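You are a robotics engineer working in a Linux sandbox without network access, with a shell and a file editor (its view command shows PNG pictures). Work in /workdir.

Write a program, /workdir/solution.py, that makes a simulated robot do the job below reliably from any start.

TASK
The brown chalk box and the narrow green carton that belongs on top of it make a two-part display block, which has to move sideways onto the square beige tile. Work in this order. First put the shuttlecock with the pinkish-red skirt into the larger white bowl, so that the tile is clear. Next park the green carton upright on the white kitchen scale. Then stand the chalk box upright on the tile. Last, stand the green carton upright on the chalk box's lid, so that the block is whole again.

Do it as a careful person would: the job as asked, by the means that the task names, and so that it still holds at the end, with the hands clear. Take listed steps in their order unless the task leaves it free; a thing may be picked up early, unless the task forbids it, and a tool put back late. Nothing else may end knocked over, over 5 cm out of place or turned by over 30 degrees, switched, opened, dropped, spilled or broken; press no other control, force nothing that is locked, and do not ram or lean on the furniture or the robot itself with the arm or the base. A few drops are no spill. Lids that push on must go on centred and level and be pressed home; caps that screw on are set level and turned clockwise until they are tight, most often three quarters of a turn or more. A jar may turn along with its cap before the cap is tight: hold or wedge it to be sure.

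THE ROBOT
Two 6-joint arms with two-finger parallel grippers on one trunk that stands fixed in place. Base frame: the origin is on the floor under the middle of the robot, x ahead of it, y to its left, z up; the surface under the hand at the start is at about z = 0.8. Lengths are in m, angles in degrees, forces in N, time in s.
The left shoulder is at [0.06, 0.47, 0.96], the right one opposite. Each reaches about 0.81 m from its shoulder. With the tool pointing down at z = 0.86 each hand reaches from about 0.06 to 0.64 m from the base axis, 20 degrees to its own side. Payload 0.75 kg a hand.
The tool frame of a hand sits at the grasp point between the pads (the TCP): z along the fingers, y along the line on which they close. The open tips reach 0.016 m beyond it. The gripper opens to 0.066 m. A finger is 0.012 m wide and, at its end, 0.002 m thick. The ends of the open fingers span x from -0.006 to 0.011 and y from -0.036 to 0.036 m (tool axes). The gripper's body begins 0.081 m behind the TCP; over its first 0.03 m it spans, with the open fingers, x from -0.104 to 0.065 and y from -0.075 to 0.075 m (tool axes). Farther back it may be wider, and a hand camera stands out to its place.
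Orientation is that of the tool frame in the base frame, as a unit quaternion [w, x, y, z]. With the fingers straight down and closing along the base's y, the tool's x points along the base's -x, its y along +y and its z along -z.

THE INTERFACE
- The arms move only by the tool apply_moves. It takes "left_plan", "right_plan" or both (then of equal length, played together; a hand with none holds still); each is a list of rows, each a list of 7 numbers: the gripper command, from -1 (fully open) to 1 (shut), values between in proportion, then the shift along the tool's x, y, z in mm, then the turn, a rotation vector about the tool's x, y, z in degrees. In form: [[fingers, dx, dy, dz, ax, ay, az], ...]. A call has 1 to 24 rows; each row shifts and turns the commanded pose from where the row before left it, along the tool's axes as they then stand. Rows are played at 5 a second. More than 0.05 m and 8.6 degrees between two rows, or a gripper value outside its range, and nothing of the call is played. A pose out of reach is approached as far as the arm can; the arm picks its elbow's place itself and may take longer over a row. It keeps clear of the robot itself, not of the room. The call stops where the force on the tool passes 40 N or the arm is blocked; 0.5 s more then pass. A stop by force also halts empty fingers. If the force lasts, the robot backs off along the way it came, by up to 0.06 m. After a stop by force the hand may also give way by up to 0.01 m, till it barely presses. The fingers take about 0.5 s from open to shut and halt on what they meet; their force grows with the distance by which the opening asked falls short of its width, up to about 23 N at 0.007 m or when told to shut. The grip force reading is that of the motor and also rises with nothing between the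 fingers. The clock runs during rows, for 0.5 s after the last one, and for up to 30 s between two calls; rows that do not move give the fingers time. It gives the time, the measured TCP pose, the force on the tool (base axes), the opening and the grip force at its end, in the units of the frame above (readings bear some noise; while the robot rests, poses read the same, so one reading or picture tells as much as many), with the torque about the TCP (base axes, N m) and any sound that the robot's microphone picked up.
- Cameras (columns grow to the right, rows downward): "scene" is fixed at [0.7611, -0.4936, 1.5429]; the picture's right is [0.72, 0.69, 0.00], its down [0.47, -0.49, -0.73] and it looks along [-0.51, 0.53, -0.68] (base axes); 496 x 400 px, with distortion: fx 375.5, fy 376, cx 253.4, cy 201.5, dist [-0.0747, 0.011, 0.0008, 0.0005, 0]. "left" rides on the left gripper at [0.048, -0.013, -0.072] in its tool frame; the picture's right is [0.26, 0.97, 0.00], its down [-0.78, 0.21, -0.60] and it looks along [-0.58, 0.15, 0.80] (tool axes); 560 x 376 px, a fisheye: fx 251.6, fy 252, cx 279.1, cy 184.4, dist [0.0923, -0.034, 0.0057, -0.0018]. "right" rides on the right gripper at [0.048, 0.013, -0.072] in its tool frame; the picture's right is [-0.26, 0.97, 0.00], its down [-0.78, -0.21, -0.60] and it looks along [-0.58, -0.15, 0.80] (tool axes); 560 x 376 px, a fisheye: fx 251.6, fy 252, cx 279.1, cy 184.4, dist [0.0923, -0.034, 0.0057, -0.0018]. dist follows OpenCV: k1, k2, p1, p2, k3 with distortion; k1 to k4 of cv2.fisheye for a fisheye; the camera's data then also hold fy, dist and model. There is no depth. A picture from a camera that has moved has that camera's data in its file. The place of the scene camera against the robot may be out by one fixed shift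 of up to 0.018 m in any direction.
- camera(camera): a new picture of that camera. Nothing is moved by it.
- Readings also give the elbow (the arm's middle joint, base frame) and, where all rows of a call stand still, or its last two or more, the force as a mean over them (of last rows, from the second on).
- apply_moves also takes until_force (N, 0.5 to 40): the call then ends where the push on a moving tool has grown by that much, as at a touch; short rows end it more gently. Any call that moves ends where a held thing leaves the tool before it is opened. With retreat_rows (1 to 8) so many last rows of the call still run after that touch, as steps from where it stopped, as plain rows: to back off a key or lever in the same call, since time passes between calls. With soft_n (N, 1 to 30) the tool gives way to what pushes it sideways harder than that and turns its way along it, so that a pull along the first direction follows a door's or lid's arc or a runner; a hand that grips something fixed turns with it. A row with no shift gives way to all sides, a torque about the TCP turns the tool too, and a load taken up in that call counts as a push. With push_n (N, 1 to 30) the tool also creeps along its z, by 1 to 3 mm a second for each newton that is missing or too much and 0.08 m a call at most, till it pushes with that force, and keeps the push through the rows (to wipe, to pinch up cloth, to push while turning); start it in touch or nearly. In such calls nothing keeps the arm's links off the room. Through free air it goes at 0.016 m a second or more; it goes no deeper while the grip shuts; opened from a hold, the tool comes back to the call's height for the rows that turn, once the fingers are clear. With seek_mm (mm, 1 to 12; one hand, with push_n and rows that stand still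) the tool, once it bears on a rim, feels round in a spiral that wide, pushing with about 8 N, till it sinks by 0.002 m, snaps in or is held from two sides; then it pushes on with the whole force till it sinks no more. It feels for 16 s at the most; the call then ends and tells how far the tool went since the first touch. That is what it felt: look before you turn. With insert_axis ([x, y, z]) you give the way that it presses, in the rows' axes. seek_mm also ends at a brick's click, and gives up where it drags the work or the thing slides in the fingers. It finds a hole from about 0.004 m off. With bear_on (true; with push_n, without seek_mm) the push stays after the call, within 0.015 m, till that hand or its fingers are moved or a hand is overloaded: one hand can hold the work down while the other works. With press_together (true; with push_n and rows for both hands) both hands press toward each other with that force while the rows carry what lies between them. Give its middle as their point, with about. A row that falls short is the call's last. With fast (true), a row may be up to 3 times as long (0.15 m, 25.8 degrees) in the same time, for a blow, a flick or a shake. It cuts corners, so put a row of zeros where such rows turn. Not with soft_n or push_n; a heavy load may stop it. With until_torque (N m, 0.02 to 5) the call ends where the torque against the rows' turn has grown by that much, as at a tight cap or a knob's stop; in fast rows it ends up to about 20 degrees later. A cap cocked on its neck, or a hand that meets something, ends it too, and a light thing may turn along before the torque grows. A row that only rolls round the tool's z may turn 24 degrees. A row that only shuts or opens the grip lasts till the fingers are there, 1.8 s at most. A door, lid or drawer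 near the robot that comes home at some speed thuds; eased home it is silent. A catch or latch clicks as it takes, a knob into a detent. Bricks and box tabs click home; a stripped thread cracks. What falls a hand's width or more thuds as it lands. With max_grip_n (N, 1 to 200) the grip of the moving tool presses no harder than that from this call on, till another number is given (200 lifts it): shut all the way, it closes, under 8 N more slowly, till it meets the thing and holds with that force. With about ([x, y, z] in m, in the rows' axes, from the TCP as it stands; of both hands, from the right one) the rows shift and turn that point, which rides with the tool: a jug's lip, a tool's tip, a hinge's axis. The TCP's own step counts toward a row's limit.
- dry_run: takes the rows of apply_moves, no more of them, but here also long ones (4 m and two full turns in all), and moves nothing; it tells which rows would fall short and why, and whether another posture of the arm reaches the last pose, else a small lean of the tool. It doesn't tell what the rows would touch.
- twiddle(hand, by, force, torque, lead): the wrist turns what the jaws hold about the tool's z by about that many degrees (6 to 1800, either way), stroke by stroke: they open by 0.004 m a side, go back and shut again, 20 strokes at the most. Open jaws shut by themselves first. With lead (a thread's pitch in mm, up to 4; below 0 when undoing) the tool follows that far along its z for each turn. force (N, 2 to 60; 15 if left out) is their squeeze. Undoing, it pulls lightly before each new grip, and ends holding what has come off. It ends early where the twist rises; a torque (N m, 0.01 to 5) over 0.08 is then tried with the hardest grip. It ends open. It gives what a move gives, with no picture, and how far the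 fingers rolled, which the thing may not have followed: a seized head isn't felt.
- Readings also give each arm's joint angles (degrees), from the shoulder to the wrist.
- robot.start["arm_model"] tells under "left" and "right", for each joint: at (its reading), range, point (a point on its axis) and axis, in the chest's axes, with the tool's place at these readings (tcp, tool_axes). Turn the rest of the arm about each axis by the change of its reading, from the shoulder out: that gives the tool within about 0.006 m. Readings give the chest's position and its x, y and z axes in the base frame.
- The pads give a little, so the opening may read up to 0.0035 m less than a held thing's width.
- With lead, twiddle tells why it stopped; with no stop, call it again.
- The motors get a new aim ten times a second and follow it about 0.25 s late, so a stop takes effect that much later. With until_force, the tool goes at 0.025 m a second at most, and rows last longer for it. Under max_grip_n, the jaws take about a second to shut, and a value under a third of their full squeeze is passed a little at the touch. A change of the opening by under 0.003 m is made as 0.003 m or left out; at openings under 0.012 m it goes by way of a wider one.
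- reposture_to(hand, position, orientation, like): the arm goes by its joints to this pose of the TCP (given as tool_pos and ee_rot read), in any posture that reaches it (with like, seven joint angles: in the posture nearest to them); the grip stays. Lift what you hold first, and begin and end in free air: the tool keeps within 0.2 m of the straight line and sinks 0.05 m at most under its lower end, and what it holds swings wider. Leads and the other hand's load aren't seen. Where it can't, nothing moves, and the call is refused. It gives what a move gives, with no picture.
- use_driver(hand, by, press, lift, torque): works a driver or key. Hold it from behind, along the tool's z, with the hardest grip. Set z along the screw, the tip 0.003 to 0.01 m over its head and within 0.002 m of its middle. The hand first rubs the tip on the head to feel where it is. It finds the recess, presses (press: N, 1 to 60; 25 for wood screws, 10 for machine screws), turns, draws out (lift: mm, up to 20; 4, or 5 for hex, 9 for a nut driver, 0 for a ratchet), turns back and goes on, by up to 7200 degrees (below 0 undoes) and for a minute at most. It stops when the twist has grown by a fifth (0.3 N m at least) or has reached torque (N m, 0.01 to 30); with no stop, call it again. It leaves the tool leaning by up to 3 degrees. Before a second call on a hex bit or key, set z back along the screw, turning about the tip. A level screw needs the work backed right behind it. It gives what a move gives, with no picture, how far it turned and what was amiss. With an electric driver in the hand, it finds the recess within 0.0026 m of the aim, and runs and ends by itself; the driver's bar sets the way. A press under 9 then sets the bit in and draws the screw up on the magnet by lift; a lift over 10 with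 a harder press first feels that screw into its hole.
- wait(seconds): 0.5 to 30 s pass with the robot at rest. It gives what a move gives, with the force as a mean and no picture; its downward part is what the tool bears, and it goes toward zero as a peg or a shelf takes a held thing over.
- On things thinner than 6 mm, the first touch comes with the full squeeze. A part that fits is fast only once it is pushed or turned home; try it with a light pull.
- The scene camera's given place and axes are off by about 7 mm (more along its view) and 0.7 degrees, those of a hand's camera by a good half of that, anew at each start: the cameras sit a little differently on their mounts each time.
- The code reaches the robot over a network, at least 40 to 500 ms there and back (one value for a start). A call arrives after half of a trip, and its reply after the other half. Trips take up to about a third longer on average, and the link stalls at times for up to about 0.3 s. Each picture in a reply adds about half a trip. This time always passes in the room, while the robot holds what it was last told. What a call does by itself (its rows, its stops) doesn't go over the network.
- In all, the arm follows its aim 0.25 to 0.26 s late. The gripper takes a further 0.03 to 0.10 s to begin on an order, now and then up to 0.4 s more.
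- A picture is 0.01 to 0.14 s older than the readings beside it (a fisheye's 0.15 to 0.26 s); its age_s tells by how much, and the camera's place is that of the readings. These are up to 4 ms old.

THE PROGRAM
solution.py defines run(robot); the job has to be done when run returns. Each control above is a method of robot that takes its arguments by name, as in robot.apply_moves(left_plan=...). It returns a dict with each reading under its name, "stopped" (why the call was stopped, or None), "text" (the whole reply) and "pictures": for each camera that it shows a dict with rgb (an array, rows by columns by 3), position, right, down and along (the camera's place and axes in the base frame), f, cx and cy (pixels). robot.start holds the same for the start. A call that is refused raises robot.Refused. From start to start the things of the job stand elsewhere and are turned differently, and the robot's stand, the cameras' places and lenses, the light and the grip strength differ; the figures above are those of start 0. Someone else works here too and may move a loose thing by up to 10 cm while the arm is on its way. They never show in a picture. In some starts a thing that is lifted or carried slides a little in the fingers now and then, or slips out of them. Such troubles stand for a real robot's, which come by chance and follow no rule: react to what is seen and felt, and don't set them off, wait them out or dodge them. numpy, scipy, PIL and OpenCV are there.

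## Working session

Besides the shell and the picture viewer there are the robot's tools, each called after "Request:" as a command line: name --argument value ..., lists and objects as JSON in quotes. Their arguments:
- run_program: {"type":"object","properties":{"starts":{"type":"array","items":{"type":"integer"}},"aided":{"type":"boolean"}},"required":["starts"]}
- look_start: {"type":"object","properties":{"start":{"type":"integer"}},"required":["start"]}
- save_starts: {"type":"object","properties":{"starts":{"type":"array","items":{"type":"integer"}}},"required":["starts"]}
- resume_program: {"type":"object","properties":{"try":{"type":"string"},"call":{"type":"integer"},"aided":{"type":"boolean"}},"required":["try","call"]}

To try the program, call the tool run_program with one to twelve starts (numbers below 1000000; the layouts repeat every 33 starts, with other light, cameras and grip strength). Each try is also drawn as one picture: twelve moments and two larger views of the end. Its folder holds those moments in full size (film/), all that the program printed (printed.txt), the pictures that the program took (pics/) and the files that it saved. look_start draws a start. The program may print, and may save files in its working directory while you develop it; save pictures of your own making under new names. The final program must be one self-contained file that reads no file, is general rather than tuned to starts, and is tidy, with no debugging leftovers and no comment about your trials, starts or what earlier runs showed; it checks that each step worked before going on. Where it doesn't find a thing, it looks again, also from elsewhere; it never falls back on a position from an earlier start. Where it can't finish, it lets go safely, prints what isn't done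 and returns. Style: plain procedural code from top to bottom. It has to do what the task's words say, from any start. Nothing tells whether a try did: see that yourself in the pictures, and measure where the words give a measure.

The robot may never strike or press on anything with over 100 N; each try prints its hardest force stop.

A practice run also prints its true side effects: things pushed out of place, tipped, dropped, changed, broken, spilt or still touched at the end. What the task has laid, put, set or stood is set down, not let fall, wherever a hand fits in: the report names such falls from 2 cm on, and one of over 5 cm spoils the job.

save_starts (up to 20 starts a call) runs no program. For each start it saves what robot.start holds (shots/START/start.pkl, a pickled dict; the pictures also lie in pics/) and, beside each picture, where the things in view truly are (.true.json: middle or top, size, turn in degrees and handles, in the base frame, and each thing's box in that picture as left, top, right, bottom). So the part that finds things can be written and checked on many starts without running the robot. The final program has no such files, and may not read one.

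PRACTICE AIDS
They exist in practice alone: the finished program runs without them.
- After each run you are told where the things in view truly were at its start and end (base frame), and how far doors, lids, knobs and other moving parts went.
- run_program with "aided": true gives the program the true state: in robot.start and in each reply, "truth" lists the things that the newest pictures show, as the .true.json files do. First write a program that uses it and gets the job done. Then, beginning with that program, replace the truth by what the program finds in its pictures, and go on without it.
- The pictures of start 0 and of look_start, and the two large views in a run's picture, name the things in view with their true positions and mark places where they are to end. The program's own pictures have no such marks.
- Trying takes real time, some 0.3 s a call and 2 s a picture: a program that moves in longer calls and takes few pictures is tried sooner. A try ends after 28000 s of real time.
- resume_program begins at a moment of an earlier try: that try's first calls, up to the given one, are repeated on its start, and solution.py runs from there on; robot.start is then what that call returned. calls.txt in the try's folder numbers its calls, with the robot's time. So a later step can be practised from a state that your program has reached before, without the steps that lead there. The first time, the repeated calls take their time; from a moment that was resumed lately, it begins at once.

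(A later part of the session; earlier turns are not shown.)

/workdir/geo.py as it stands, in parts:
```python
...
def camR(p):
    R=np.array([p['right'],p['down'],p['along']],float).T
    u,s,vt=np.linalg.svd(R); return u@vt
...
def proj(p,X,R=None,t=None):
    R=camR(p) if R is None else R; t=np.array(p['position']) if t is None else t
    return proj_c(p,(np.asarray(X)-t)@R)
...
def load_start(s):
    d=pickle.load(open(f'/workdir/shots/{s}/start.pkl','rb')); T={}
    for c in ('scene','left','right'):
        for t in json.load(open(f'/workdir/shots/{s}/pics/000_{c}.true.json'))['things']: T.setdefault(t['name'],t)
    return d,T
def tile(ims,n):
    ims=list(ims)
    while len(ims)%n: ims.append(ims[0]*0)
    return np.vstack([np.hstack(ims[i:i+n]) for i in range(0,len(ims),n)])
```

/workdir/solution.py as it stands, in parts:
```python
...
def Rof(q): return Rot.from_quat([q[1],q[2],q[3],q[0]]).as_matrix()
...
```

View /workdir/v/a.png

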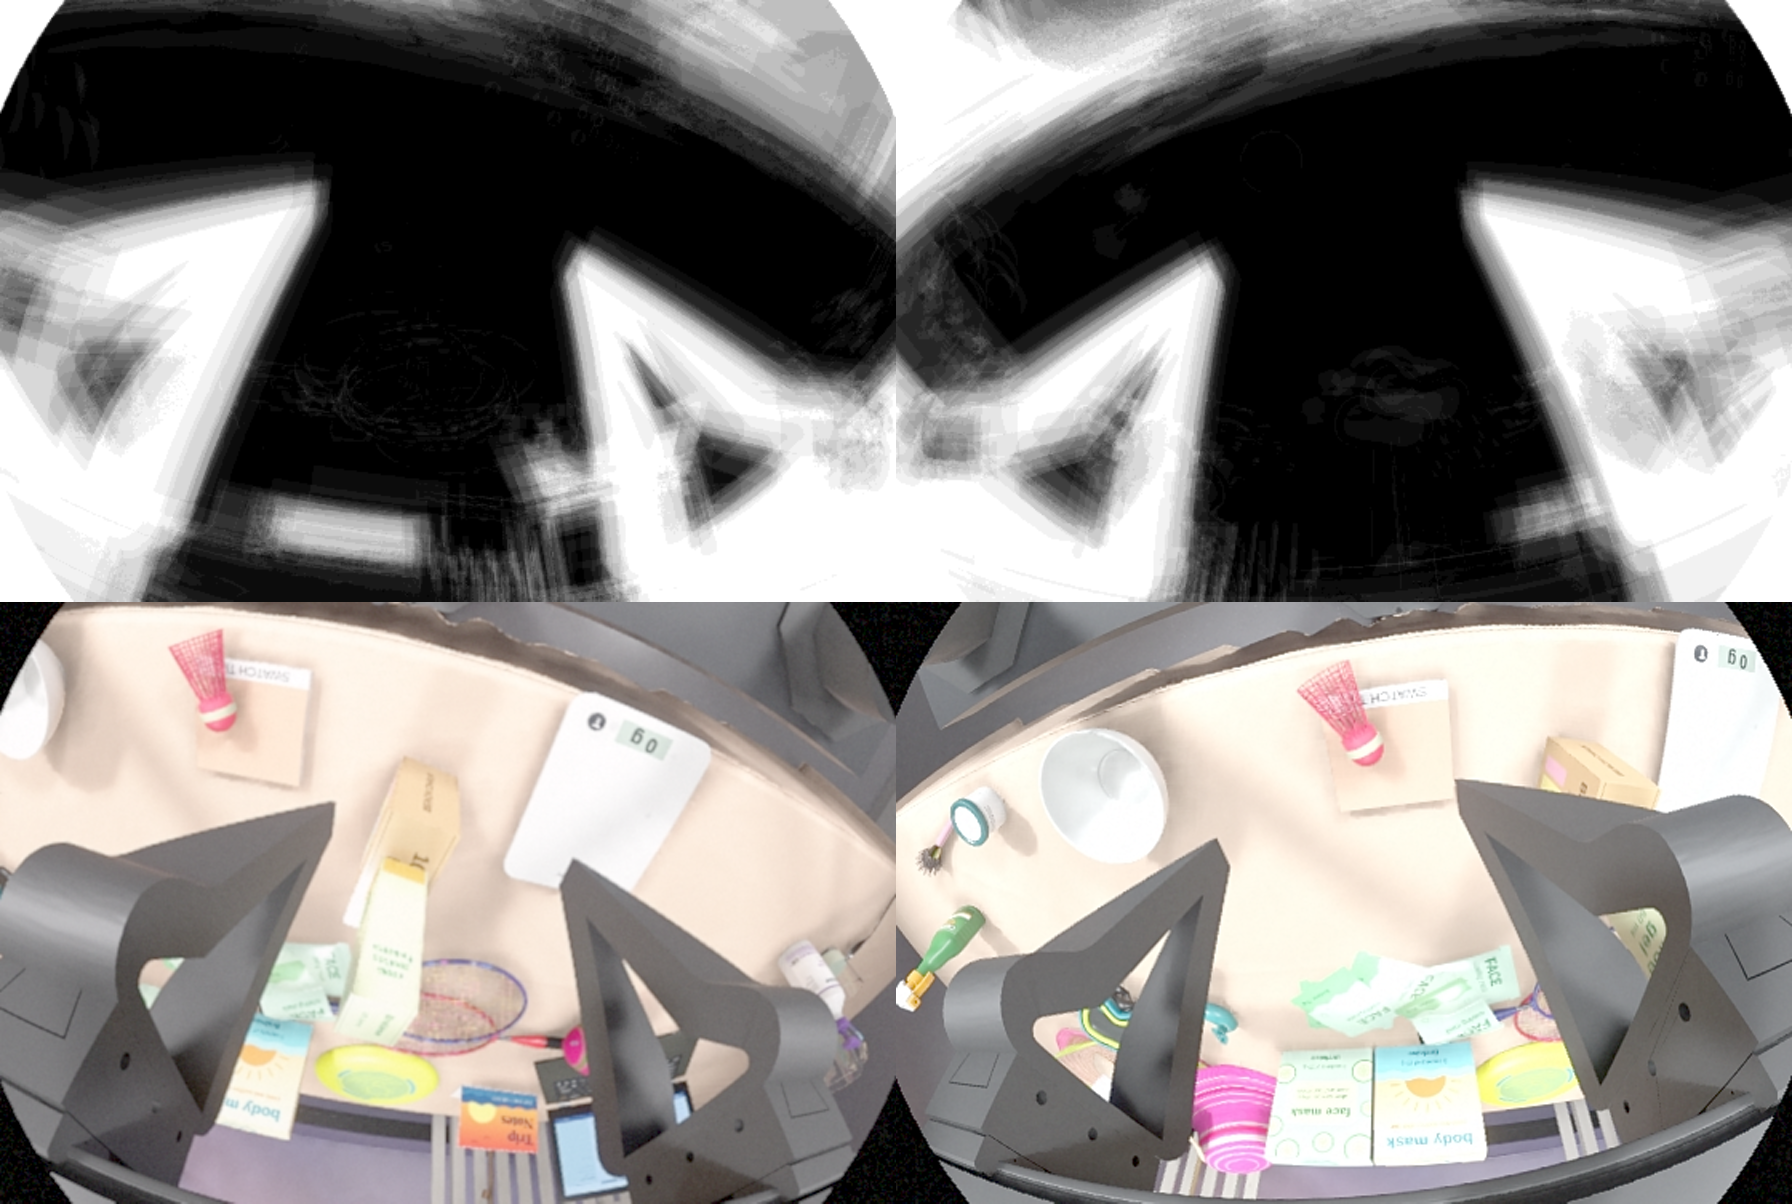

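```bash
cd /workdir; cat > kin.py <<'E'
import numpy as np
from scipy.spatial.transform import Rotation as Rot
SH={'left':np.array([.06,.47,.96]),'right':np.array([.06,-.47,.96])}
def axes(h,t):
    return Rot.from_euler('ZY',[h,180-t],degrees=True).as_matrix()
def joints(hand,pos,R):
    d=np.asarray(pos)-0.2*R[:,2]-SH[hand]
    D=np.linalg.norm(d); az=np.arctan2(d[1],d[0])
    c=(D*D+.3**2-.306**2)/(2*D*.3)
    pit=np.arctan2(d[2],np.hypot(d[0],d[1]))-np.arccos(np.clip(c,-1,1))
    F=Rot.from_euler('ZY',[az,np.pi/2-pit]).as_matrix()
    a=Rot.from_matrix(F.T@R).as_euler('ZYZ',degrees=True)
    c2=(D*D+.306**2-.3**2)/(2*D*.306)
    up=90-np.degrees(np.arctan2(d[2],np.hypot(d[0],d[1]))+np.arccos(np.clip(c2,-1,1)))-11.3
    return D,np.degrees(az),up,90-up-np.degrees(pit),*a
if __name__=='__main__':
    np.set_printoptions(precision=3,suppress=True,linewidth=200)
    print(axes(0,0),axes(0,30))
    print(np.array(joints('left',[0.3069, 0.1773, 1.1164],axes(0,0))))
    print(np.array(joints('right',[0.2767, -0.0876, 1.1365],axes(0,0))))
    from geo import *
    d,T=load_start(0)
    for hand,box in(('left',[(x,y,z) for x in(.22,.3,.4,.5,.58) for y in (-.02,.1,.2,.3) for z in (.8,.92)]+[(x,y,1.06) for x in(.28,.4,.52) for y in(.03,.15,.27)]+[(x,y,.82) for x in(.2,.5) for y in(.4,.5)]),
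                    ('right',[(x,y,z) for x in(.22,.3,.4,.5,.55) for y in (-.44,-.3,-.15,0,.08) for z in (.8,.86)])):
        p=d['pictures'][hand]; R0=Rof(d[hand+'_ee_rot']); Rc=R0.T@camR(p); pc=(p['position']-d[hand+'_tool_pos'])@R0
        m=np.load(f'v/fmask_{hand}.npy'); m[:100,150:]=0 if hand=='left' else m[:100,150:]; 
        m[:95]=0; m[:170,400:]=0 if hand=='left' else m[:170,400:]; m[:170,:160]=0 if hand=='right' else m[:170,:160]
        out=[]
        for x in np.arange(.1,.36,.04):
          for y in np.arange(0,.45,.05)*(1 if hand=='left' else -1):
            for z in np.arange(1.12,1.32,.04):
              for h in range(-40,41,20):
                for t in (0,10,20,30):
                    R=axes(h,t); j=joints(hand,[x,y,z],R)
                    if j[0]>.58 or j[5]>118 or j[5]<20: continue
                    uv=proj(p,np.array(box),R@Rc,np.array([x,y,z])+R@pc)
                    ok=(uv[:,0]>5)&(uv[:,0]<555)&(uv[:,1]>5)&(uv[:,1]<370)&(np.hypot(*(uv-[279,184]).T)<280)
                    ui=np.clip(uv.astype(int),0,[559,375])
                    out.append((np.mean(ok*(1-m[ui[:,1],ui[:,0]])),x,y,z,h,t,*j))
        out.sort(reverse=True); print(hand); print(np.array(out[:10]))
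E
python3 kin.py
```

```text
[[-1.  0.  0.]
 [ 0.  1.  0.]
 [-0.  0. -1.]] [[-0.866  0.     0.5  ]
 [ 0.     1.     0.   ]
 [-0.5    0.    -0.866]]
[  0.523 -49.852   5.767  71.94   -0.    102.293 -49.852]
[  0.579  60.46   21.042  45.803  -0.    113.156  60.46 ]
left
[[   0.977    0.1      0.2      1.24   -20.      20.       0.529  -95.623  -12.184   69.506   21.6    115.841  -64.951]
 [   0.962    0.1      0.25     1.16   -20.      30.       0.42  -106.197  -29.388  103.46    30.651  101.875  -78.659]
 [   0.961    0.1      0.25     1.24   -20.      20.       0.508  -97.04   -21.004   77.335   22.009  117.201  -65.77 ]
 [   0.958    0.14     0.2      1.2    -20.      20.       0.494  -86.352  -16.265   82.042   18.935  105.096  -59.91 ]
 [   0.957    0.1      0.25     1.12   -20.      30.       0.385 -106.197  -30.992  112.346   30.085   95.59   -82.381]
 [   0.954    0.14     0.2      1.24   -20.      20.       0.529  -86.352  -12.312   69.631   19.91   113.074  -56.936]
 [   0.952    0.14     0.25     1.2    -20.      20.       0.471  -85.428  -25.061   89.229   18.914  106.347  -58.545]
 [   0.951    0.1      0.2      1.2    -20.      20.       0.495  -95.623  -16.14    81.929   20.379  107.933  -68.217]
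 [   0.947    0.1      0.25     1.2    -20.      20.       0.472  -97.04   -24.912   89.12    20.756  109.865  -68.9  ]
 [   0.944    0.1      0.1      1.2      0.      30.       0.558  -99.211    8.167   57.273   33.194  115.643  -84.797]]
right
[[  1.      0.1    -0.1     1.16   20.     30.      0.505  99.13   -2.151  78.442 -29.619  96.525  73.802]
 [  1.      0.1    -0.1     1.12   20.     30.      0.476  99.13   -3.484  87.735 -29.409  89.595  77.727]
 [  0.999   0.14   -0.15    1.24   20.     20.      0.554  86.966  -2.497  59.006 -20.156 114.012  57.16 ]
 [  0.998   0.14   -0.1     1.2    20.     20.      0.551  87.403   3.375  60.537 -19.299 107.169  60.21 ]
 [  0.998   0.1    -0.15    1.16   20.     30.      0.473 100.694 -11.586  88.64  -29.784  96.616  75.512]
 [  0.992   0.14   -0.2     1.24   40.     10.      0.54   77.834 -10.008  65.248  -6.845 116.667  34.326]
 [  0.992   0.1    -0.2     1.16   20.     30.      0.445 102.892 -20.614  96.877 -30.099  98.369  76.984]
 [  0.987   0.1    -0.15    1.24   20.     20.      0.555  94.68   -2.375  58.861 -21.595 116.328  63.79 ]
 [  0.986   0.14   -0.2     1.24   20.     20.      0.529  86.352 -12.312  69.631 -19.91  113.074  56.936]
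 [  0.985   0.14   -0.1     1.16   20.     20.      0.52   87.403   0.032  72.929 -18.624  98.609  63.223]]
```

```bash
cd /workdir; cat > solution.py <<'E'
import numpy as np, time, pickle
from scipy.spatial.transform import Rotation as Rot
np.set_printoptions(precision=4,suppress=True,linewidth=200)
SH={'left':np.array([.06,.47,.96]),'right':np.array([.06,-.47,.96])}
S={}
LOG=[]
def Rof(q): return Rot.from_quat([q[1],q[2],q[3],q[0]]).as_matrix()
def axes(h,t): return Rot.from_euler('ZY',[h,180-t],degrees=True).as_matrix()
def wrap(a,p=360): return (a+p/2)%p-p/2
def hd(h): return np.array([np.cos(np.radians(h)),np.sin(np.radians(h)),0])
UP=np.array([0,0,1.])
def within(hand,pos,h,t):
    pos=np.array(pos,float)
    for _ in range(60):
        d=pos-0.2*axes(h,t)[:,2]-SH[hand]
        if np.linalg.norm(d)<0.585: break
        pos[:2]-=0.003*d[:2]/np.linalg.norm(d[:2])
    return pos
def note(r):
    S['r']=r
    for t in r.get('truth',[]):
        if 'centre' in t and 'yaw' in t:
            old=S['T'].get(t['name'])
            if old is not None and np.linalg.norm(np.subtract(old['centre'],t['centre']))>0.0015: S['chg'].append((t['name'],t['centre'],t['yaw'],t['tilt']))
            S['T'][t['name']]=t
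def tcp(hand): return np.array(S['r'][hand+'_tool_pos'])
def play(hand,shift,R=None,step=0.025,hold=0,**kw):
    R0=S['aim'][hand]; R=R0 if R is None else R
    turn=Rot.from_matrix(R0.T@R).as_rotvec()
    n=int(max(1,np.ceil(np.linalg.norm(shift)/step),np.ceil(np.degrees(np.linalg.norm(turn))/6)))
    rows=[]
    for i in range(n):
        Ri=R0@Rot.from_rotvec(turn*i/n).as_matrix()
        rows.append([S['grip'][hand],*(1000*Ri.T@shift/n),*np.degrees(turn/n)])
    rows+=[[S['grip'][hand],0,0,0,0,0,0]]*hold
    for i in range(0,len(rows),24):
        r=S['robot'].apply_moves(**{hand+'_plan':[[float(v) for v in row] for row in rows[i:i+24]]},**kw)
        S['r']=r
    S['aim'][hand]=R
    e=Rot.from_matrix(Rof(r[hand+'_ee_rot'])@R.T).as_rotvec(degrees=True)
    print('  mv',hand[0],'t',r['t'],np.round(shift*1000,1),'->',tcp(hand),'rot',np.round(e,1),'F',r[hand+'_wrist_force'],'gap',r[hand+'_finger_gap'],r[hand+'_grasp_force'],'J',r[hand+'_joint angles'],r['stopped'] or '')
    return r
def go(hand,pos,h,t,tol=0.02,step=0.025):
    play(hand,np.array(pos)-tcp(hand),axes(h,t),step)
    for _ in range(3):
        e=np.array(pos)-tcp(hand)
        if np.linalg.norm(e)<tol: break
        play(hand,e)
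def grip(hand,g,n=4):
    S['grip'][hand]=g; return play(hand,np.zeros(3),hold=n)
def look(tag,*cams):
    for c in cams:
        r=S['robot'].camera(camera=c); keep=S['r']; note(r); S['r']=keep
        LOG.append(dict(tag=tag,cam=c,pic=r['pictures'][c],read={k:v for k,v in keep.items() if k not in('pictures','truth','text')},T=dict(S['T']),seen=[t['name'] for t in r['truth']]))
    print('LOOK',tag,cams,S['chg']); S['chg']=[]
def at(n): return np.array(S['T'][n]['centre'])
def run(robot):
    try: job(robot)
    finally: pickle.dump(LOG,open('log.pkl','wb'))
def job(robot):
    S.update(robot=robot,T={},chg=[],grip={'left':-1,'right':-1},aim={h:Rof(robot.start[h+'_ee_rot']) for h in SH}); note(robot.start)
    go('left',[.18,.24,1.2],-15,15); go('right',[.2,-.18,1.17],15,15)
    play('left',np.zeros(3))
    look('survey','left','right','scene')
    # shuttlecock
    def cork():
        o=S['T']['pink shuttlecock']; h=o['yaw']+90
        c=at('pink shuttlecock')+hd(h)*0.028; c[2]=0.83
        return c,h
    c,h=cork(); go('right',within('right',c+[-.03,0,.13],h,10),h,10); play('right',np.zeros(3)); look('sh1','right')
    c,h=cork(); go('right',c+[-.01,0,.055],h,10,.003); look('sh2','right')
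    c,h=cork(); go('right',c+[0,0,.003],h,10,.002,.012); look('sh3','right','scene')
    grip('right',1); look('sh4','right')
    play('right',UP*.11); look('sh5','right')
    b=at('mixing bowl'); go('right',[b[0],b[1]+.09,.97],h,10); play('right',np.zeros(3)); look('bowl1','right')
    b=at('mixing bowl')+hd(h)*.028; go('right',[b[0],b[1],.91],h,10,.004); look('bowl2','right')
    go('right',[b[0],b[1],.842],h,10,.003,.012); look('bowl3','right','scene')
    grip('right',-.4); look('bowl4','right')
    play('right',UP*.13); S['grip']['right']=-1; play('right',np.array([-.03,0,.02])); look('bowl5','right')
    tl=at('swatch tile'); ph=np.degrees(np.arctan2(*(tl-SH['left'])[1::-1]))
    go('right',[tl[0]-.03,tl[1]-.02,.97],10,5); play('right',np.zeros(3)); look('tile1','right')
    oh=ph+165
    go('right',[tl[0],tl[1]-.2,1.05],60,15)
    go('right',[*(tl-hd(oh)*.22)[:2],1.07],oh,30); play('right',np.zeros(3)); look('obs','right','scene')
    # carton to the scale
    def near(yaw,pos,p):
        az=np.degrees(np.arctan2(*(pos-SH['left'])[1::-1])); return az+wrap(yaw-az,p)
    def take(name,tag,t,depth,p,half,fwd=0):
        def g():
            c=at(name); h=near(S['T'][name]['yaw'],c,p); return c+UP*(half-depth)+hd(h)*fwd,h
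        c,h=g(); go('left',within('left',c-hd(h)*.10+UP*(depth+.07),h,t),h,t); play('left',np.zeros(3)); look(tag+'1','left')
        c,h=g(); go('left',within('left',c-hd(h)*.04+UP*(depth+.045),h,t),h,t,.003); look(tag+'2','left')
        c,h=g(); go('left',c-axes(h,t)[:,2]*(depth+.028),h,t,.0015); look(tag+'3','left')
        c,h=g(); go('left',c,h,t,.002,.01); look(tag+'4','left','scene')
        grip('left',1); look(tag+'5','left'); z=tcp('left')
        play('left',UP*.045,step=.015); look(tag+'6','left','scene')
        return z-c+UP*(2*half-depth),h
    def put(tag,c,h,t,cams):
        go('left',c+UP*.03,h,t,.003); look(tag+'2','left',*cams)
        play('left',-UP*.022,step=.008)
        for i in range(4): play('left',-UP*.004)
        look(tag+'3','left',*cams)
        grip('left',-1); look(tag+'4','left',*cams)
        play('left',-axes(h,t)[:,2]*.07,step=.015); look(tag+'5','left')
        play('left',-hd(h)*.07+UP*.03); look(tag+'6','left',*cams)
    off,h=take('gel carton','ca',25,.04,90,.068)
    sc=at('kitchen scale')+[.018,0,.009]
    h2=-60
    go('left',sc+[-.03,.04,.26],h2,25);
    go('left',sc-hd(h2)*.08+UP*.17,h2,25); look('sc1','left','right')
    put('sc',sc+UP*off[2],h2,25,['scene'])
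    go('left',[.25,.3,1.1],-40,20)
    off,h=take('chalk box','bo',22,.025,180,.0585,.004)
    tl=at('swatch tile')+UP*.006
    play('left',UP*.02)
    go('left',tl-hd(ph)*.1+UP*(off[2]+.06),ph,22); look('ti1','left','right')
    put('ti',tl+UP*off[2]+hd(ph)*.004,ph,22,['right','scene'])
    go('left',[.25,.25,1.1],-55,30)
    off,h=take('gel carton','cb',40,.04,90,.068)
    play('left',UP*.10)
    bx=at('chalk box')+UP*.0605
    go('left',bx-hd(ph)*.15+UP*(off[2]+.04),ph,40); look('li1','left','right')
    put('li',bx+UP*off[2],ph,40,['right','scene'])
E
```

```text
(no output)
```

Request:
run_program --starts '[0]' --aided true

```text
start 0: the program ran to its end; ended at 179 s after 200 calls; force stops 4, the hardest at 53 N; side effects: none; picture: runs/003_start0/film.png
truly, at the start (base frame, m): pink shuttlecock middle [0.311, -0.112, 0.831], turned -84.0 degrees; mixing bowl middle [0.335, -0.283, 0.834], turned 71.0 degrees; gel carton middle [0.33, 0.121, 0.986], turned -145.0 degrees; kitchen scale pan top [0.368, 0.3, 0.818], turned -90.0 degrees; chalk box middle [0.33, 0.121, 0.858], turned -145.0 degrees; swatch tile middle [0.35, -0.08, 0.806], turned -90.0 degrees; chalk box lid middle [0.33, 0.121, 0.918], turned to -0.0 degrees (shut 0.0, open 170.0); gel carton lid middle [0.33, 0.121, 1.055], turned to -0.0 degrees (shut 0.0, open 170.0); kitchen scale tare button middle [0.264, 0.245, 0.819], slid to -0.0 (shut 0.0, open 0.002); kitchen scale middle [0.35, 0.3, 0.809], turned -90.0 degrees
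truly, at the end (base frame, m): pink shuttlecock middle [0.337, -0.281, 0.838], turned -112.0 degrees; mixing bowl middle [0.334, -0.283, 0.834], turned 70.0 degrees; gel carton middle [0.344, 0.108, 0.986], turned -157.0 degrees; kitchen scale pan top [0.368, 0.3, 0.818], turned -90.0 degrees; chalk box middle [0.334, 0.119, 0.858], turned -145.0 degrees; swatch tile middle [0.35, -0.08, 0.806], turned -90.0 degrees; chalk box lid middle [0.334, 0.119, 0.918], turned to -0.0 degrees (shut 0.0, open 170.0); gel carton lid middle [0.344, 0.108, 1.055], turned to -0.0 degrees (shut 0.0, open 170.0); kitchen scale middle [0.35, 0.3, 0.809], turned -90.0 degrees; lid middle [0.305, -0.62, 0.848], turned -90.0 degrees; aloe gel jar middle [0.305, -0.62, 0.825], turned -90.0 degrees
truly, parts that move: chalk box lid turns from 0 (shut) to 170 (open) degrees: -0 at the start, -0 to -0 on the way, -0 at the end; gel carton lid turns from 0 (shut) to 170 (open) degrees: -0 at the start, -0 to -0 on the way, -0 at the end; kitchen scale tare button slides from 0 (shut) to 2 (open) mm: -0 at the start, -0 to -0 on the way, -0 at the end; gel carton tuck flap turns from 0 (shut) to 80 (open) degrees: 1.1 at the start, 0.1 to 1.1 on the way, 1.1 at the end
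 
  mv l t 160.4 [-106.4  -63.9   10.7] -> [0.2602 0.2666 1.0591] rot [-6.4 -3.2 -5.3] F [9.9, -2.0, 3.8] gap 0.0438 21.1 J [25.4, -38.1, 0.0, 135.3, 38.9, 51.3, -58.6] 
LOOK li1 ('left', 'right') [('gel carton', [0.261, 0.263, 1.039], -157.0, 3)]
  mv l t 163.0 [  73.8 -147.6  -18.4] -> [0.3146 0.1144 1.0621] rot [-5.9 -3.4 -5.4] F [-6.7, 10.1, -3.8] gap 0.0438 20.9 J [48.2, -10.4, 0.0, 113.3, 24.5, 34.3, -34.6] 
  mv l t 164.1 [ 19.4   4.6 -21.4] -> [0.3349 0.1136 1.0444] rot [-6.  -3.6 -5.6] F [-7.6, 7.0, -1.8] gap 0.0438 21.0 J [45.6, -6.8, 0.0, 113.1, 29.8, 32.6, -42.0] 
  mv l t 164.9 [-0.9  5.4 -3.7] -> [0.3363 0.1147 1.042 ] rot [-5.9 -3.6 -5.4] F [3.6, -3.8, 4.7] gap 0.0438 21.3 J [45.3, -6.7, 0.0, 113.5, 30.5, 32.2, -42.7] 
  mv l t 165.8 [-2.3  4.3 -1.3] -> [0.3359 0.1181 1.0362] rot [-5.6 -3.4 -5.4] F [4.9, -5.6, 3.6] gap 0.0438 21.0 J [44.9, -6.7, 0.0, 114.4, 31.0, 31.9, -43.6] 
LOOK li2 ('left', 'right', 'scene') [('gel carton', [0.336, 0.112, 1.018], -157.0, 3)]
  mv l t 168.0 [ -0.  -0. -22.] -> [0.3383 0.117  1.0221] rot [-6.2 -4.1 -5.4] F [1.0, -0.4, 6.3] gap 0.0436 21.5 J [44.8, -5.6, 0.0, 116.5, 35.1, 28.5, -48.4] 
  mv l t 168.9 [-0. -0. -4.] -> [0.339  0.1162 1.0178] rot [-6.3 -4.  -5.4] F [0.6, -0.3, 5.9] gap 0.0436 21.2 J [44.7, -5.2, 0.0, 116.9, 36.0, 27.8, -49.4] 
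  mv l t 169.8 [-0. -0. -4.] -> [0.3395 0.1169 1.0145] rot [-6.3 -4.  -5.4] F [0.8, -0.6, 5.8] gap 0.0436 20.4 J [44.6, -4.9, 0.0, 117.3, 37.0, 27.4, -50.6] 
  mv l t 170.6 [-0. -0. -4.] -> [0.3405 0.1164 1.0099] rot [-6.3 -3.9 -5.3] F [1.7, 0.1, 6.2] gap 0.0436 21.3 J [44.6, -4.5, 0.0, 117.7, 37.7, 26.7, -51.2] 
  mv l t 171.5 [-0. -0. -4.] -> [0.3402 0.1164 1.0067] rot [-6.2 -4.  -5.3] F [1.7, -0.1, 6.7] gap 0.0436 21.3 J [44.7, -4.2, 0.0, 118.1, 38.5, 26.1, -52.1] 
LOOK li3 ('left', 'right', 'scene') [('gel carton', [0.34, 0.11, 0.989], -157.0, 4)]
  mv l t 174.2 [0. 0. 0.] -> [0.3405 0.1162 1.0062] rot [-6.3 -4.2 -4.9] F [2.5, -0.5, 5.0] gap 0.0656 0.1 J [44.8, -4.2, 0.0, 118.2, 38.4, 25.6, -51.9] 
LOOK li4 ('left', 'right', 'scene') [('gel carton', [0.344, 0.108, 0.986], -157.0, 0)]
  mv l t 176.8 [-21.   39.8  53.6] -> [0.3216 0.1595 1.0422] rot [-5.7 -3.2 -4.9] F [9.4, -10.3, 0.2] gap 0.0656 0.1 J [41.0, -14.4, 0.0, 121.0, 33.5, 34.5, -47.7] 
LOOK li5 ('left',) []
  mv l t 178.6 [-32.6  61.9  30. ] -> [0.2931 0.2285 1.0654] rot [-5.9 -3.5 -4.9] F [9.2, -7.4, 2.6] gap 0.0656 0.0 J [31.6, -28.4, 0.0, 128.0, 36.0, 45.3, -53.5] 
LOOK li6 ('left', 'right', 'scene') []
```

```bash
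cd /workdir; sed 's/ J \[[^]]*\]//' runs/003_start0/printed.txt | cut -c1-260 | head -130
```

```text
  mv l t 2.0 [-127.    62.6   83.6] -> [0.1793 0.2369 1.2   ] rot [0.6 0.1 0. ] F [3.5, -8.1, 4.2] gap 0.066 0.0 
  mv r t 3.8 [-76.2 -92.3  33.2] -> [ 0.2007 -0.1776  1.167 ] rot [-0.3  0.1 -0.4] F [5.0, 13.0, 12.2] gap 0.066 0.0 
  mv l t 4.7 [0. 0. 0.] -> [0.1786 0.2373 1.2001] rot [0.7 0.1 0. ] F [2.9, -6.6, 3.5] gap 0.066 0.0 
LOOK survey ('left', 'right', 'scene') []
  mv r t 8.1 [ 108.6   69.  -206.7] -> [ 0.3075 -0.113   0.9672] rot [ 0.2 -0.3  0.2] F [-6.0, -8.4, 0.2] gap 0.066 0.1 
  mv r t 9.0 [0. 0. 0.] -> [ 0.308  -0.1128  0.9667] rot [ 0.2 -0.3  0.2] F [-5.1, -8.0, 1.9] gap 0.066 0.0 
LOOK sh1 ('right',) []
  mv r t 10.7 [ 20.8   3.7 -81.7] -> [ 0.3304 -0.1027  0.8877] rot [ 0.9 -0.4  0.1] F [1.2, 4.1, 6.7] gap 0.066 0.0 
  mv r t 11.6 [-1.6 -6.4 -2.7] -> [ 0.3275 -0.1098  0.8777] rot [0.  0.1 0.1] F [4.5, 10.2, 1.8] gap 0.066 0.1 
  mv r t 12.5 [1.3 0.7 7.3] -> [ 0.3271 -0.1129  0.8772] rot [-0.7  0.4 -0.1] F [0.2, 1.5, -5.1] gap 0.066 0.1 
  mv r t 13.4 [1.7 3.8 7.8] -> [ 0.3284 -0.111   0.8841] rot [-1.   0.6 -0.2] F [-3.9, -4.3, -8.1] gap 0.066 0.1 
LOOK sh2 ('right',) []
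  mv r t 15.3 [ 10.4   1.9 -51.1] -> [ 0.3408 -0.1018  0.8506] rot [ 0.7 -0.4  0.2] F [2.6, 3.6, 6.0] gap 0.066 0.0 
  mv r t 16.2 [ -2.   -7.3 -17.6] -> [ 0.3406 -0.1092  0.8343] rot [ 0.8 -0.5  0.2] F [1.1, 3.9, 5.1] gap 0.066 0.0 
  mv r t 17.0 [-1.8  0.1 -1.3] -> [ 0.3403 -0.1105  0.8322] rot [ 0.8 -0.5 -0.2] F [2.8, 3.6, 6.7] gap 0.066 0.0 
  mv r t 17.9 [-1.5  1.4  0.8] -> [ 0.3396 -0.1101  0.8319] rot [ 0.8 -0.4 -0.3] F [3.4, 2.7, 5.3] gap 0.066 0.0 
LOOK sh3 ('right', 'scene') []
  mv r t 20.3 [0. 0. 0.] -> [ 0.3386 -0.1104  0.8314] rot [ 0.8 -0.4 -0.2] F [3.1, 3.3, 5.7] gap 0.0316 23.1 
LOOK sh4 ('right',) [('pink shuttlecock', [0.308, -0.111, 0.831], -85.0, 88)]
  mv r t 22.2 [  0.   0. 110.] -> [ 0.3358 -0.1142  0.9209] rot [-1.3  0.7 -0. ] F [-1.5, -2.0, -9.5] gap 0.0316 22.7 
LOOK sh5 ('right',) [('pink shuttlecock', [0.304, -0.115, 0.922], -88.0, 87)]
  mv r t 23.9 [ -0.8 -78.8  49.1] -> [ 0.3372 -0.1883  0.9768] rot [-0.1  0.2 -0.1] F [8.9, 11.3, 0.5] gap 0.0316 23.2 
  mv r t 24.8 [0. 0. 0.] -> [ 0.3367 -0.189   0.977 ] rot [-0.1  0.3 -0. ] F [10.4, 12.7, -0.1] gap 0.0316 21.8 
LOOK bowl1 ('right',) [('pink shuttlecock', [0.306, -0.19, 0.977], -87.0, 87)]
  mv r t 26.8 [ 26.1 -91.1 -67. ] -> [ 0.3635 -0.2809  0.9129] rot [ 0.   0.8 -0.1] F [12.1, 9.4, -0.4] gap 0.0316 22.8 
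LOOK bowl2 ('right',) [('pink shuttlecock', [0.334, -0.283, 0.913], -87.0, 87)]
  mv r t 28.9 [ -0.7   0.8 -70.9] -> [ 0.3647 -0.279   0.8532] rot [ 1.  -0.6 -0. ] F [3.5, 2.2, 7.0] gap 0.0316 22.9 
  mv r t 29.8 [ -1.9  -1.1 -11.2] -> [ 0.3649 -0.2796  0.8424] rot [ 1.1 -1.   0.1] F [5.6, 2.0, 8.4] gap 0.0314 23.0 
LOOK bowl3 ('right', 'scene') [('pink shuttlecock', [0.336, -0.281, 0.843], -93.0, 85)]
  mv r t 33.0 [0. 0. 0.] -> [ 0.3644 -0.2793  0.8418] rot [ 1.5 -0.8  0.1] F [0.7, 2.2, -1.4] gap 0.0464 0.1 
LOOK bowl4 ('right',) [('pink shuttlecock', [0.337, -0.281, 0.838], -112.0, 78)]
  mv r t 35.0 [  0.   0. 130.] -> [ 0.3575 -0.284   0.9544] rot [-0.2  1.4 -0.3] F [-0.2, -0.8, -9.9] gap 0.0464 0.0 
  mv r t 36.1 [-30.   0.  20.] -> [ 0.3339 -0.2815  0.9801] rot [ 0.4  0.4 -0.2] F [11.8, 7.5, 0.2] gap 0.066 0.2 
LOOK bowl5 ('right',) []
  mv r t 38.7 [-13.9 181.5 -10.1] -> [ 0.3154 -0.1032  0.9779] rot [ 0.6 -0.2  0.1] F [-9.2, -15.4, -4.7] gap 0.066 0.1 
  mv r t 39.6 [0. 0. 0.] -> [ 0.3157 -0.1026  0.9777] rot [ 0.5 -0.1  0.1] F [-9.2, -15.0, -5.0] gap 0.066 0.0 
LOOK tile1 ('right',) []
  mv r t 42.3 [  34.3 -177.4   72.3] -> [ 0.3529 -0.2766  1.0445] rot [ 0.3  0.4 -0. ] F [12.4, 8.0, 3.5] gap 0.066 0.0 
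  mv r t 44.6 [ 45.8 -17.9  25.5] -> [ 0.3939 -0.3002  1.0719] rot [ 0.6  0.1 -0.2] F [-15.0, -1.7, -7.7] gap 0.066 0.0 
  mv r t 45.5 [0. 0. 0.] -> [ 0.3944 -0.3004  1.0723] rot [ 0.7  0.2 -0.1] F [-15.1, -0.8, -7.6] gap 0.066 0.1 
LOOK obs ('right', 'scene') []
  mv l t 48.0 [ 95.  -37.  -78.1] -> [0.2723 0.205  1.1279] rot [-0.5 -0.8  0.4] F [-0.7, -0.2, 7.1] gap 0.066 0.0 
  mv l t 48.9 [0. 0. 0.] -> [0.2732 0.2054 1.127 ] rot [-0.5 -0.8  0.4] F [-1.1, 0.0, 7.0] gap 0.066 0.1 
LOOK ca1 ('left',) []
  mv l t 50.5 [ 33.9 -51.6 -28. ] -> [0.305  0.1551 1.0946] rot [ 0.2 -0.1  0.3] F [-6.7, 10.6, -6.1] gap 0.066 0.1 
  mv l t 51.3 [ 2.1 -1.3  4.4] -> [0.3084 0.1518 1.0998] rot [-0.1 -0.3  0.2] F [-8.0, 9.7, -9.1] gap 0.066 0.1 
LOOK ca2 ('left',) []
  mv l t 52.7 [  5.1  -7.3 -24.2] -> [0.3147 0.1439 1.0814] rot [-0.4 -0.7  0.4] F [0.2, -1.1, 7.1] gap 0.066 0.1 
  mv l t 53.6 [-1.2  0.6 -5.8] -> [0.3148 0.1441 1.0743] rot [-0.4 -0.6  0.3] F [2.2, -2.3, 6.4] gap 0.066 0.0 
  mv l t 54.5 [-1.3  0.4  1.3] -> [0.3134 0.1443 1.0723] rot [-0.1 -0.3  0.2] F [4.5, -3.9, 7.2] gap 0.066 0.0 
  mv l t 55.4 [0.1 0.2 3.3] -> [0.3129 0.1452 1.0714] rot [ 0.1 -0.2  0.3] F [0.1, 1.4, -2.9] gap 0.066 0.1 
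LOOK ca3 ('left',) []
  mv l t 57.7 [ 17.1 -24.2 -57.4] -> [0.3309 0.1221 1.025 ] rot [-0.5 -0.7  0.5] F [0.8, -1.5, 6.9] gap 0.066 0.1 
  mv l t 58.6 [ -0.9  -1.1 -11. ] -> [0.3309 0.1204 1.0109] rot [-0.4 -0.7  0.4] F [1.8, -0.6, 6.0] gap 0.066 0.1 
  mv l t 59.6 [-0.9  0.6  3.1] -> [0.3303 0.1209 1.0103] rot [-0.2 -0.5  0.4] F [-2.4, 2.5, -0.3] gap 0.066 0.1 
  mv l t 60.5 [-0.3  0.1  3.7] -> [0.3283 0.1213 1.0092] rot [ 0.2 -0.1  0.3] F [-3.5, 6.4, -4.9] gap 0.066 0.1 
LOOK ca4 ('left', 'scene') []
  mv l t 62.9 [0. 0. 0.] -> [0.3279 0.1219 1.01  ] rot [0.5 0.  0.1] F [-3.5, 3.7, 0.5] gap 0.0432 22.4 
LOOK ca5 ('left',) [('gel carton', [0.326, 0.118, 0.988], -147.0, 3)]
  mv l t 64.4 [ 0.  0. 45.] -> [0.3287 0.1191 1.0449] rot [1.3 0.8 0. ] F [-0.3, 0.8, -9.0] gap 0.0432 22.3 
LOOK ca6 ('left', 'scene') [('gel carton', [0.327, 0.116, 1.023], -147.0, 3)]
  mv l t 67.5 [  9.3 220.9  33.1] -> [0.3409 0.3403 1.0871] rot [-0.1  0.5  0.2] F [12.1, -4.9, 4.6] gap 0.0432 22.9 
  mv l t 69.1 [-12.9  29.  -99.1] -> [0.3247 0.3687 0.9899] rot [-0.2  0.5 -0.2] F [10.2, -1.0, 1.9] gap 0.0432 22.3 
LOOK sc1 ('left', 'right') [('gel carton', [0.324, 0.372, 0.964], -152.0, 3)]
  mv l t 71.2 [ 43.3 -68.7 -49.9] -> [0.3621 0.3018 0.9446] rot [-0.4  0.2 -0.1] F [-10.4, 5.3, -2.5] gap 0.0432 22.0 
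  mv l t 72.1 [ 5.9 -1.8 -4.6] -> [0.3689 0.2991 0.9387] rot [-0.1  0.3 -0. ] F [-11.3, 3.1, -0.7] gap 0.0432 21.5 
LOOK sc2 ('left', 'scene') [('gel carton', [0.369, 0.301, 0.914], -152.0, 4)]
  mv l t 73.8 [ -0.  -0. -22.] -> [0.3744 0.2972 0.9201] rot [-0.5 -0.5 -0.2] F [0.8, -1.1, 6.7] gap 0.0432 21.6 
  mv l t 74.8 [-0. -0. -4.] -> [0.3754 0.2969 0.9162] rot [-0.5 -0.5 -0.2] F [1.0, -0.4, 5.7] gap 0.0432 21.4 
  mv l t 75.6 [-0. -0. -4.] -> [0.3747 0.2971 0.9123] rot [-0.5 -0.5 -0.2] F [1.3, 0.0, 6.2] gap 0.0432 22.2 
  mv l t 76.5 [-0. -0. -4.] -> [0.3754 0.2968 0.9118] rot [-0.9 -0.9  0. ] F [0.3, -0.4, 13.6] gap 0.0432 22.2 
  mv l t 77.4 [-0. -0. -4.] -> [0.3772 0.2961 0.9111] rot [-1.2 -1.3  0.2] F [-1.6, 1.2, 17.4] gap 0.0432 22.1 
LOOK sc3 ('left', 'scene') [('gel carton', [0.377, 0.297, 0.887], -153.0, 3)]
  mv l t 79.8 [0. 0. 0.] -> [0.376  0.2977 0.9041] rot [-0.5 -0.4  0.1] F [0.1, -0.4, 6.3] gap 0.066 0.0 
LOOK sc4 ('left', 'scene') [('gel carton', [0.38, 0.299, 0.886], -153.0, 0)]
  mv l t 81.9 [-14.8  25.6  63.4] -> [0.3576 0.3236 0.9536] rot [-0.   1.3 -0. ] F [0.7, -1.3, -9.4] gap 0.066 0.2 
LOOK sc5 ('left',) []
  mv l t 83.7 [-35.   60.6  30. ] -> [0.3283 0.3837 0.9898] rot [-0.3  0.4  0. ] F [13.0, -2.2, 1.9] gap 0.066 0.0 
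LOOK sc6 ('left', 'scene') []
  mv l t 86.2 [-78.3 -83.7 110.2] -> [0.2466 0.3042 1.0988] rot [-0.3 -0.2  0.1] F [-2.7, 4.2, -9.0] gap 0.066 0.1 
  mv l t 89.5 [   4.8 -238.3 -112.3] -> [0.2519 0.066  0.9896] rot [ 0.1 -0.3 -0.1] F [-3.9, 17.6, -4.0] gap 0.066 0.0 
  mv l t 90.4 [0. 0. 0.] -> [0.2521 0.0652 0.9893] rot [ 0.1 -0.3 -0. ] F [-3.5, 17.5, -4.7] gap 0.066 0.1 
LOOK bo1 ('left',) []
  mv l t 91.9 [ 48.4  35.2 -27.8] -> [0.2974 0.0963 0.95  ] rot [1.5 0.7 0.3] F [7.5, -19.7, -0.7] gap 0.066 0.1 
  mv l t 92.8 [ 3.1  4.1 11.5] -> [0.3007 0.1014 0.9577] rot [1.7 0.9 0.1] F [-0.1, -0.4, -7.6] gap 0.066 0.0 
  mv l t 93.8 [-0.2 -1.   3.8] -> [0.3011 0.1014 0.9617] rot [1.9 0.8 0. ] F [-0.1, 0.4, -9.0] gap 0.066 0.0 
LOOK bo2 ('left',) []
  mv l t 95.1 [ 15.9  10.5 -21.1] -> [0.3175 0.111  0.9477] rot [1.2 0.6 0.3] F [6.0, -16.0, -0.5] gap 0.066 0.1 
  mv l t 96.0 [-0.5  0.9 -7.1] -> [0.3174 0.1117 0.9432] rot [1.  0.5 0.1] F [7.2, -13.5, 2.1] gap 0.066 0.0 
  mv l t 96.9 [-0.4  0.2 -2.6] -> [0.3176 0.1113 0.9421] rot [0.8 0.4 0. ] F [5.6, -12.9, 4.0] gap 0.066 0.0 
  mv l t 97.8 [-0.6  0.6 -1.5] -> [0.3168 0.1126 0.9392] rot [0.9 0.5 0.1] F [6.5, -13.8, 1.8] gap 0.066 0.2 
LOOK bo3 ('left',) []
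  mv l t 99.9 [ 16.5  10.7 -47.7] -> [0.3187 0.114  0.9368] rot [-1.7 -0.7 -1.2] F [-5.9, 12.3, -2.9] gap 0.066 0.2 stopped in row 6 (left hand): the force on the tool passed its limit at 53 N (the readings are from after the stop); the commanded pose is now t
  mv l t 101.2 [ 14.6   9.3 -45.3] -> [0.3202 0.1127 0.9372] rot [-2.8 -1.6 -2.6] F [-4.9, 11.0, -3.2] gap 0.066 0.1 stopped in row 2 (left hand): the force on the tool passed its limit at 47 N (the readings are from after the stop); the commanded pose is now 
  mv l t 102.4 [ 13.1  10.6 -45.7] -> [0.321  0.1127 0.9381] rot [-3.8 -2.5 -3.7] F [-4.7, 12.3, -3.8] gap 0.066 0.0 stopped in row 2 (left hand): the force on the tool passed its limit at 47 N (the readings are from after the stop); the commanded pose is now 
  mv l t 103.6 [ 12.3  10.6 -46.6] -> [0.3235 0.1097 0.9394] rot [-5.8 -3.8 -5.2] F [0.2, -1.2, 1.3] gap 0.066 0.2 stopped in row 2 (left hand): the force on the tool passed its limit at 48 N (the readings are from after the stop); the commanded pose is now th
LOOK bo4 ('left', 'scene') [('chalk box', [0.334, 0.119, 0.858], -145.0, 0)]
  mv l t 106.2 [0. 0. 0.] -> [0.323  0.1097 0.9393] rot [-5.9 -3.6 -5.1] F [-3.4, 8.9, -2.3] gap 0.0 18.3 
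LOOK bo5 ('left',) []
  mv l t 107.7 [ 0.  0. 45.] -> [0.3212 0.1155 0.9708] rot [-4.1 -3.  -5. ] F [1.5, 0.0, -8.7] gap 0.0 18.0 
LOOK bo6 ('left', 'scene') []
  mv l t 109.1 [ 0.  0. 20.] -> [0.3202 0.1167 0.9905] rot [-4.2 -3.  -5.1] F [0.3, 0.1, -8.2] gap 0.0 17.8 
  mv l t 113.2 [ -16.8 -108.2   21.3] -> [0.2905 0.0151 1.0354] rot [-5.8 -3.8 -5. ] F [-8.4, 13.5, -4.6] gap 0.0 18.3 
  mv l t 114.3 [ 12.9  -6.6 -23.6] -> [0.303  0.0048 1.0147] rot [-5.8 -3.5 -5. ] F [-8.7, 14.7, -3.2] gap 0.0 18.1 
LOOK ti1 ('left', 'right') []
  mv l t 116.6 [ 48.9 -88.3 -32.9] -> [ 0.3495 -0.0916  0.995 ] rot [-5.9 -3.7 -5. ] F [-11.7, 25.1, -7.1] gap 0.0 17.7 
  mv l t 117.5 [  2.4   8.1 -13.2] -> [ 0.3511 -0.0875  0.9714] rot [-5.  -3.4 -5.1] F [8.7, -16.3, 5.1] gap 0.0 18.1 
  mv l t 118.4 [ 0.8  4.  10.4] -> [ 0.3528 -0.084   0.9685] rot [-4.4 -3.1 -5. ] F [11.9, -25.2, 0.9] gap 0.0 18.2 
  mv l t 119.3 [-0.9  0.5 13.3] -> [ 0.3508 -0.0807  0.9752] rot [-3.7 -2.6 -5. ] F [0.6, -0.1, -8.7] gap 0.0 18.1 
LOOK ti2 ('left', 'right', 'scene') []
  mv l t 121.2 [ -0.  -0. -22.] -> [ 0.3529 -0.0827  0.968 ] rot [-4.5 -3.3 -4.9] F [10.6, -19.9, 4.1] gap 0.0 18.1 
  mv l t 122.1 [-0. -0. -4.] -> [ 0.353  -0.0827  0.9637] rot [-4.6 -3.2 -4.9] F [9.8, -19.3, 4.3] gap 0.0 18.5 
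  mv l t 123.0 [-0. -0. -4.] -> [ 0.3535 -0.0833  0.9638] rot [-4.9 -3.5 -4.9] F [8.9, -15.8, 5.9] gap 0.0 18.2 
  mv l t 123.8 [-0. -0. -4.] -> [ 0.3538 -0.0836  0.9619] rot [-5.1 -3.5 -5. ] F [4.2, -8.5, 3.4] gap 0.0 17.6 
  mv l t 124.7 [-0. -0. -4.] -> [ 0.3539 -0.0839  0.9583] rot [-5.2 -3.6 -5. ] F [7.0, -13.2, 4.8] gap 0.0 18.4 
LOOK ti3 ('left', 'right', 'scene') []
  mv l t 127.7 [0. 0. 0.] -> [ 0.3538 -0.0838  0.9581] rot [-5.2 -3.6 -5. ] F [-0.9, 2.7, -1.5] gap 0.0658 0.0 
LOOK ti4 ('left', 'right', 'scene') []
  mv l t 130.1 [-12.2  23.2  64.9] -> [ 0.3413 -0.0562  1.0081] rot [-4.3 -3.  -5. ] F [11.0, -21.9, 3.1] gap 0.0658 0.1 
LOOK ti5 ('left',) []
  mv l t 131.8 [-32.6  61.9  30. ] -> [0.3109 0.0113 1.032 ] rot [-4.3 -2.9 -5. ] F [10.3, -17.6, 4.6] gap 0.0658 0.0 
LOOK ti6 ('left', 'right', 'scene') []
  mv l t 135.5 [-60.9 238.7  68. ] -> [0.2693 0.2599 1.0854] rot [-6.  -3.6 -5.1] F [7.8, -7.4, 5.1] gap 0.0658 0.1 
  mv l t 136.6 [-19.3  -9.9  14.6] -> [0.2485 0.2572 1.0945] rot [-5.8 -2.9 -4.9] F [2.7, -0.9, -8.3] gap 0.0658 0.0 
  mv l t 138.6 [ 86.1 130.9 -70.5] -> [0.3456 0.3714 1.0228] rot [-6.1 -3.7 -5.2] F [-8.5, -3.1, -3.9] gap 0.0658 0.0 
  mv l t 139.5 [-11.   16.7   1.2] -> [0.3424 0.3893 1.0221] rot [-6.7 -3.6 -5. ] F [9.6, 0.6, 2.2] gap 0.0658 0.1 
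  mv l t 140.4 [0. 0. 0.] -> [0.3419 0.3898 1.0218] rot [-6.7 -3.6 -4.9] F [8.8, 1.1, 1.2] gap 0.0658 0.1 
LOOK cb1 ('left',) []
  mv l t 142.0 [ 19.9 -55.2 -22.8] -> [0.3552 0.3326 1.0107] rot [-6.3 -4.1 -5.4] F [-2.5, 1.2, 4.4] gap 0.0658 0.0 
  mv l t 142.9 [  6.6   2.  -11.7] -> [0.3623 0.3316 1.001 ] rot [-6.4 -4.2 -5.3] F [-0.3, 0.6, 6.7] gap 0.0658 0.1 
```

View /workdir/runs/003_start0/film.png

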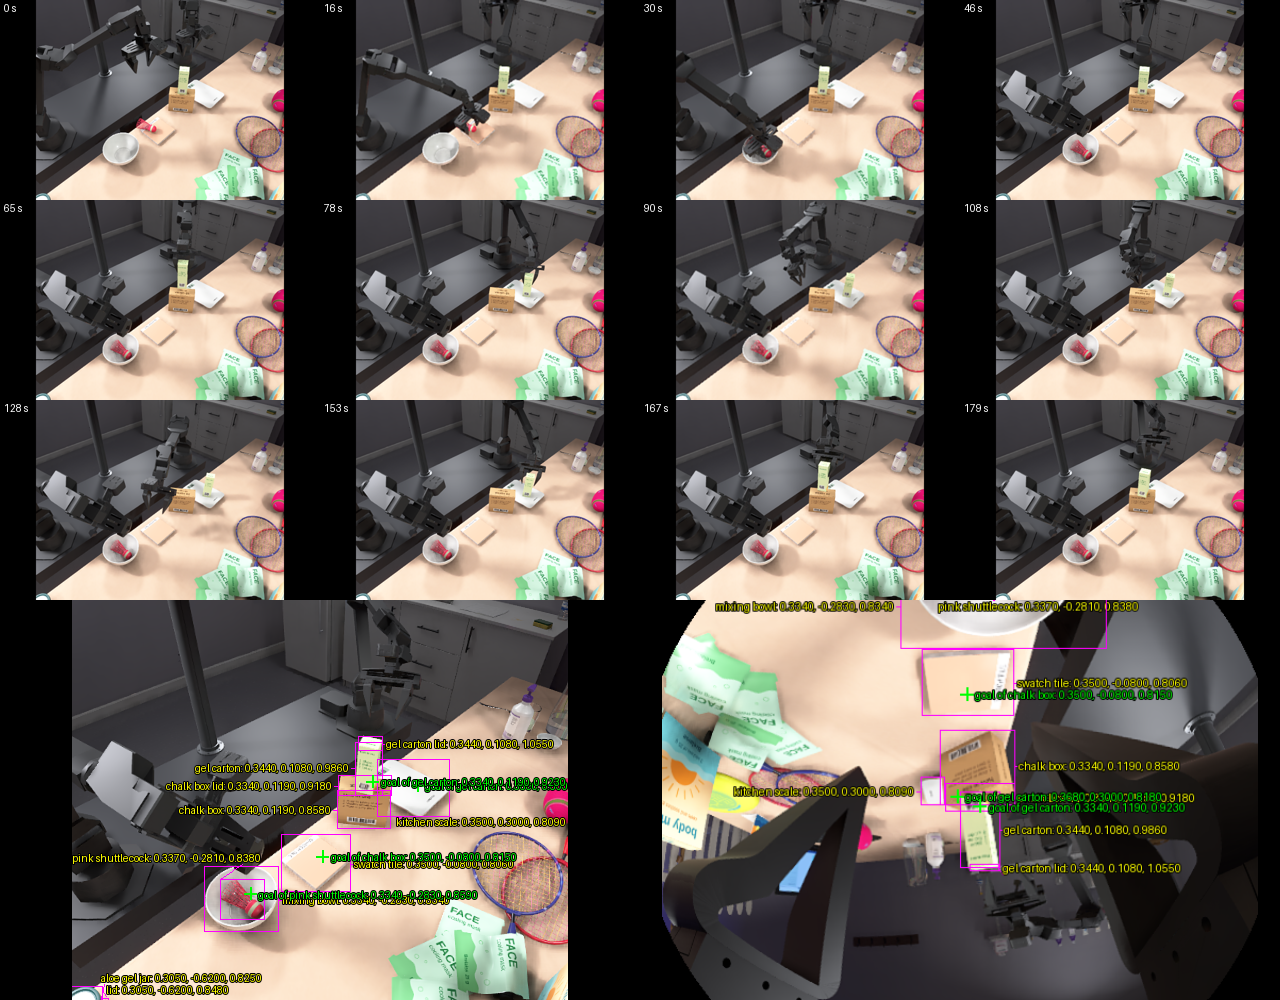

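```bash
cd /workdir; grep -m1 "passed its limit" runs/003_start0/printed.txt | cut -c180-; cat > vlog.py <<'E'
from geo import *
import sys
L=pickle.load(open(sys.argv[1]+'/log.pkl','rb')); cams=sys.argv[2].split(','); pre=sys.argv[3].split(',')
ims=[]
for e in L:
    if e['cam'] in cams and any(e['tag'].startswith(p) for p in pre):
        im=e['pic']['rgb'][...,::-1].copy(); im=cv2.resize(im,(560,376)) if e['cam']=='scene' else im
        cv2.putText(im,e['tag']+' '+e['cam'],(5,366),0,0.7,(0,255,255),2); ims.append(im)
cv2.imwrite(sys.argv[4],tile(ims,3))
E
python3 vlog.py runs/003_start0 right survey,sh,bowl,tile v/a.png; python3 vlog.py runs/003_start0 left survey,ca,sc v/b.png; python3 vlog.py runs/003_start0 left,right bo1,bo2,bo3,bo4,obs,cb1,cb2,cb3,li1,li2 v/c.png
```

```text
(left hand): the force on the tool passed its limit at 53 N (the readings are from after the stop); the commanded pose is now the measured one
```

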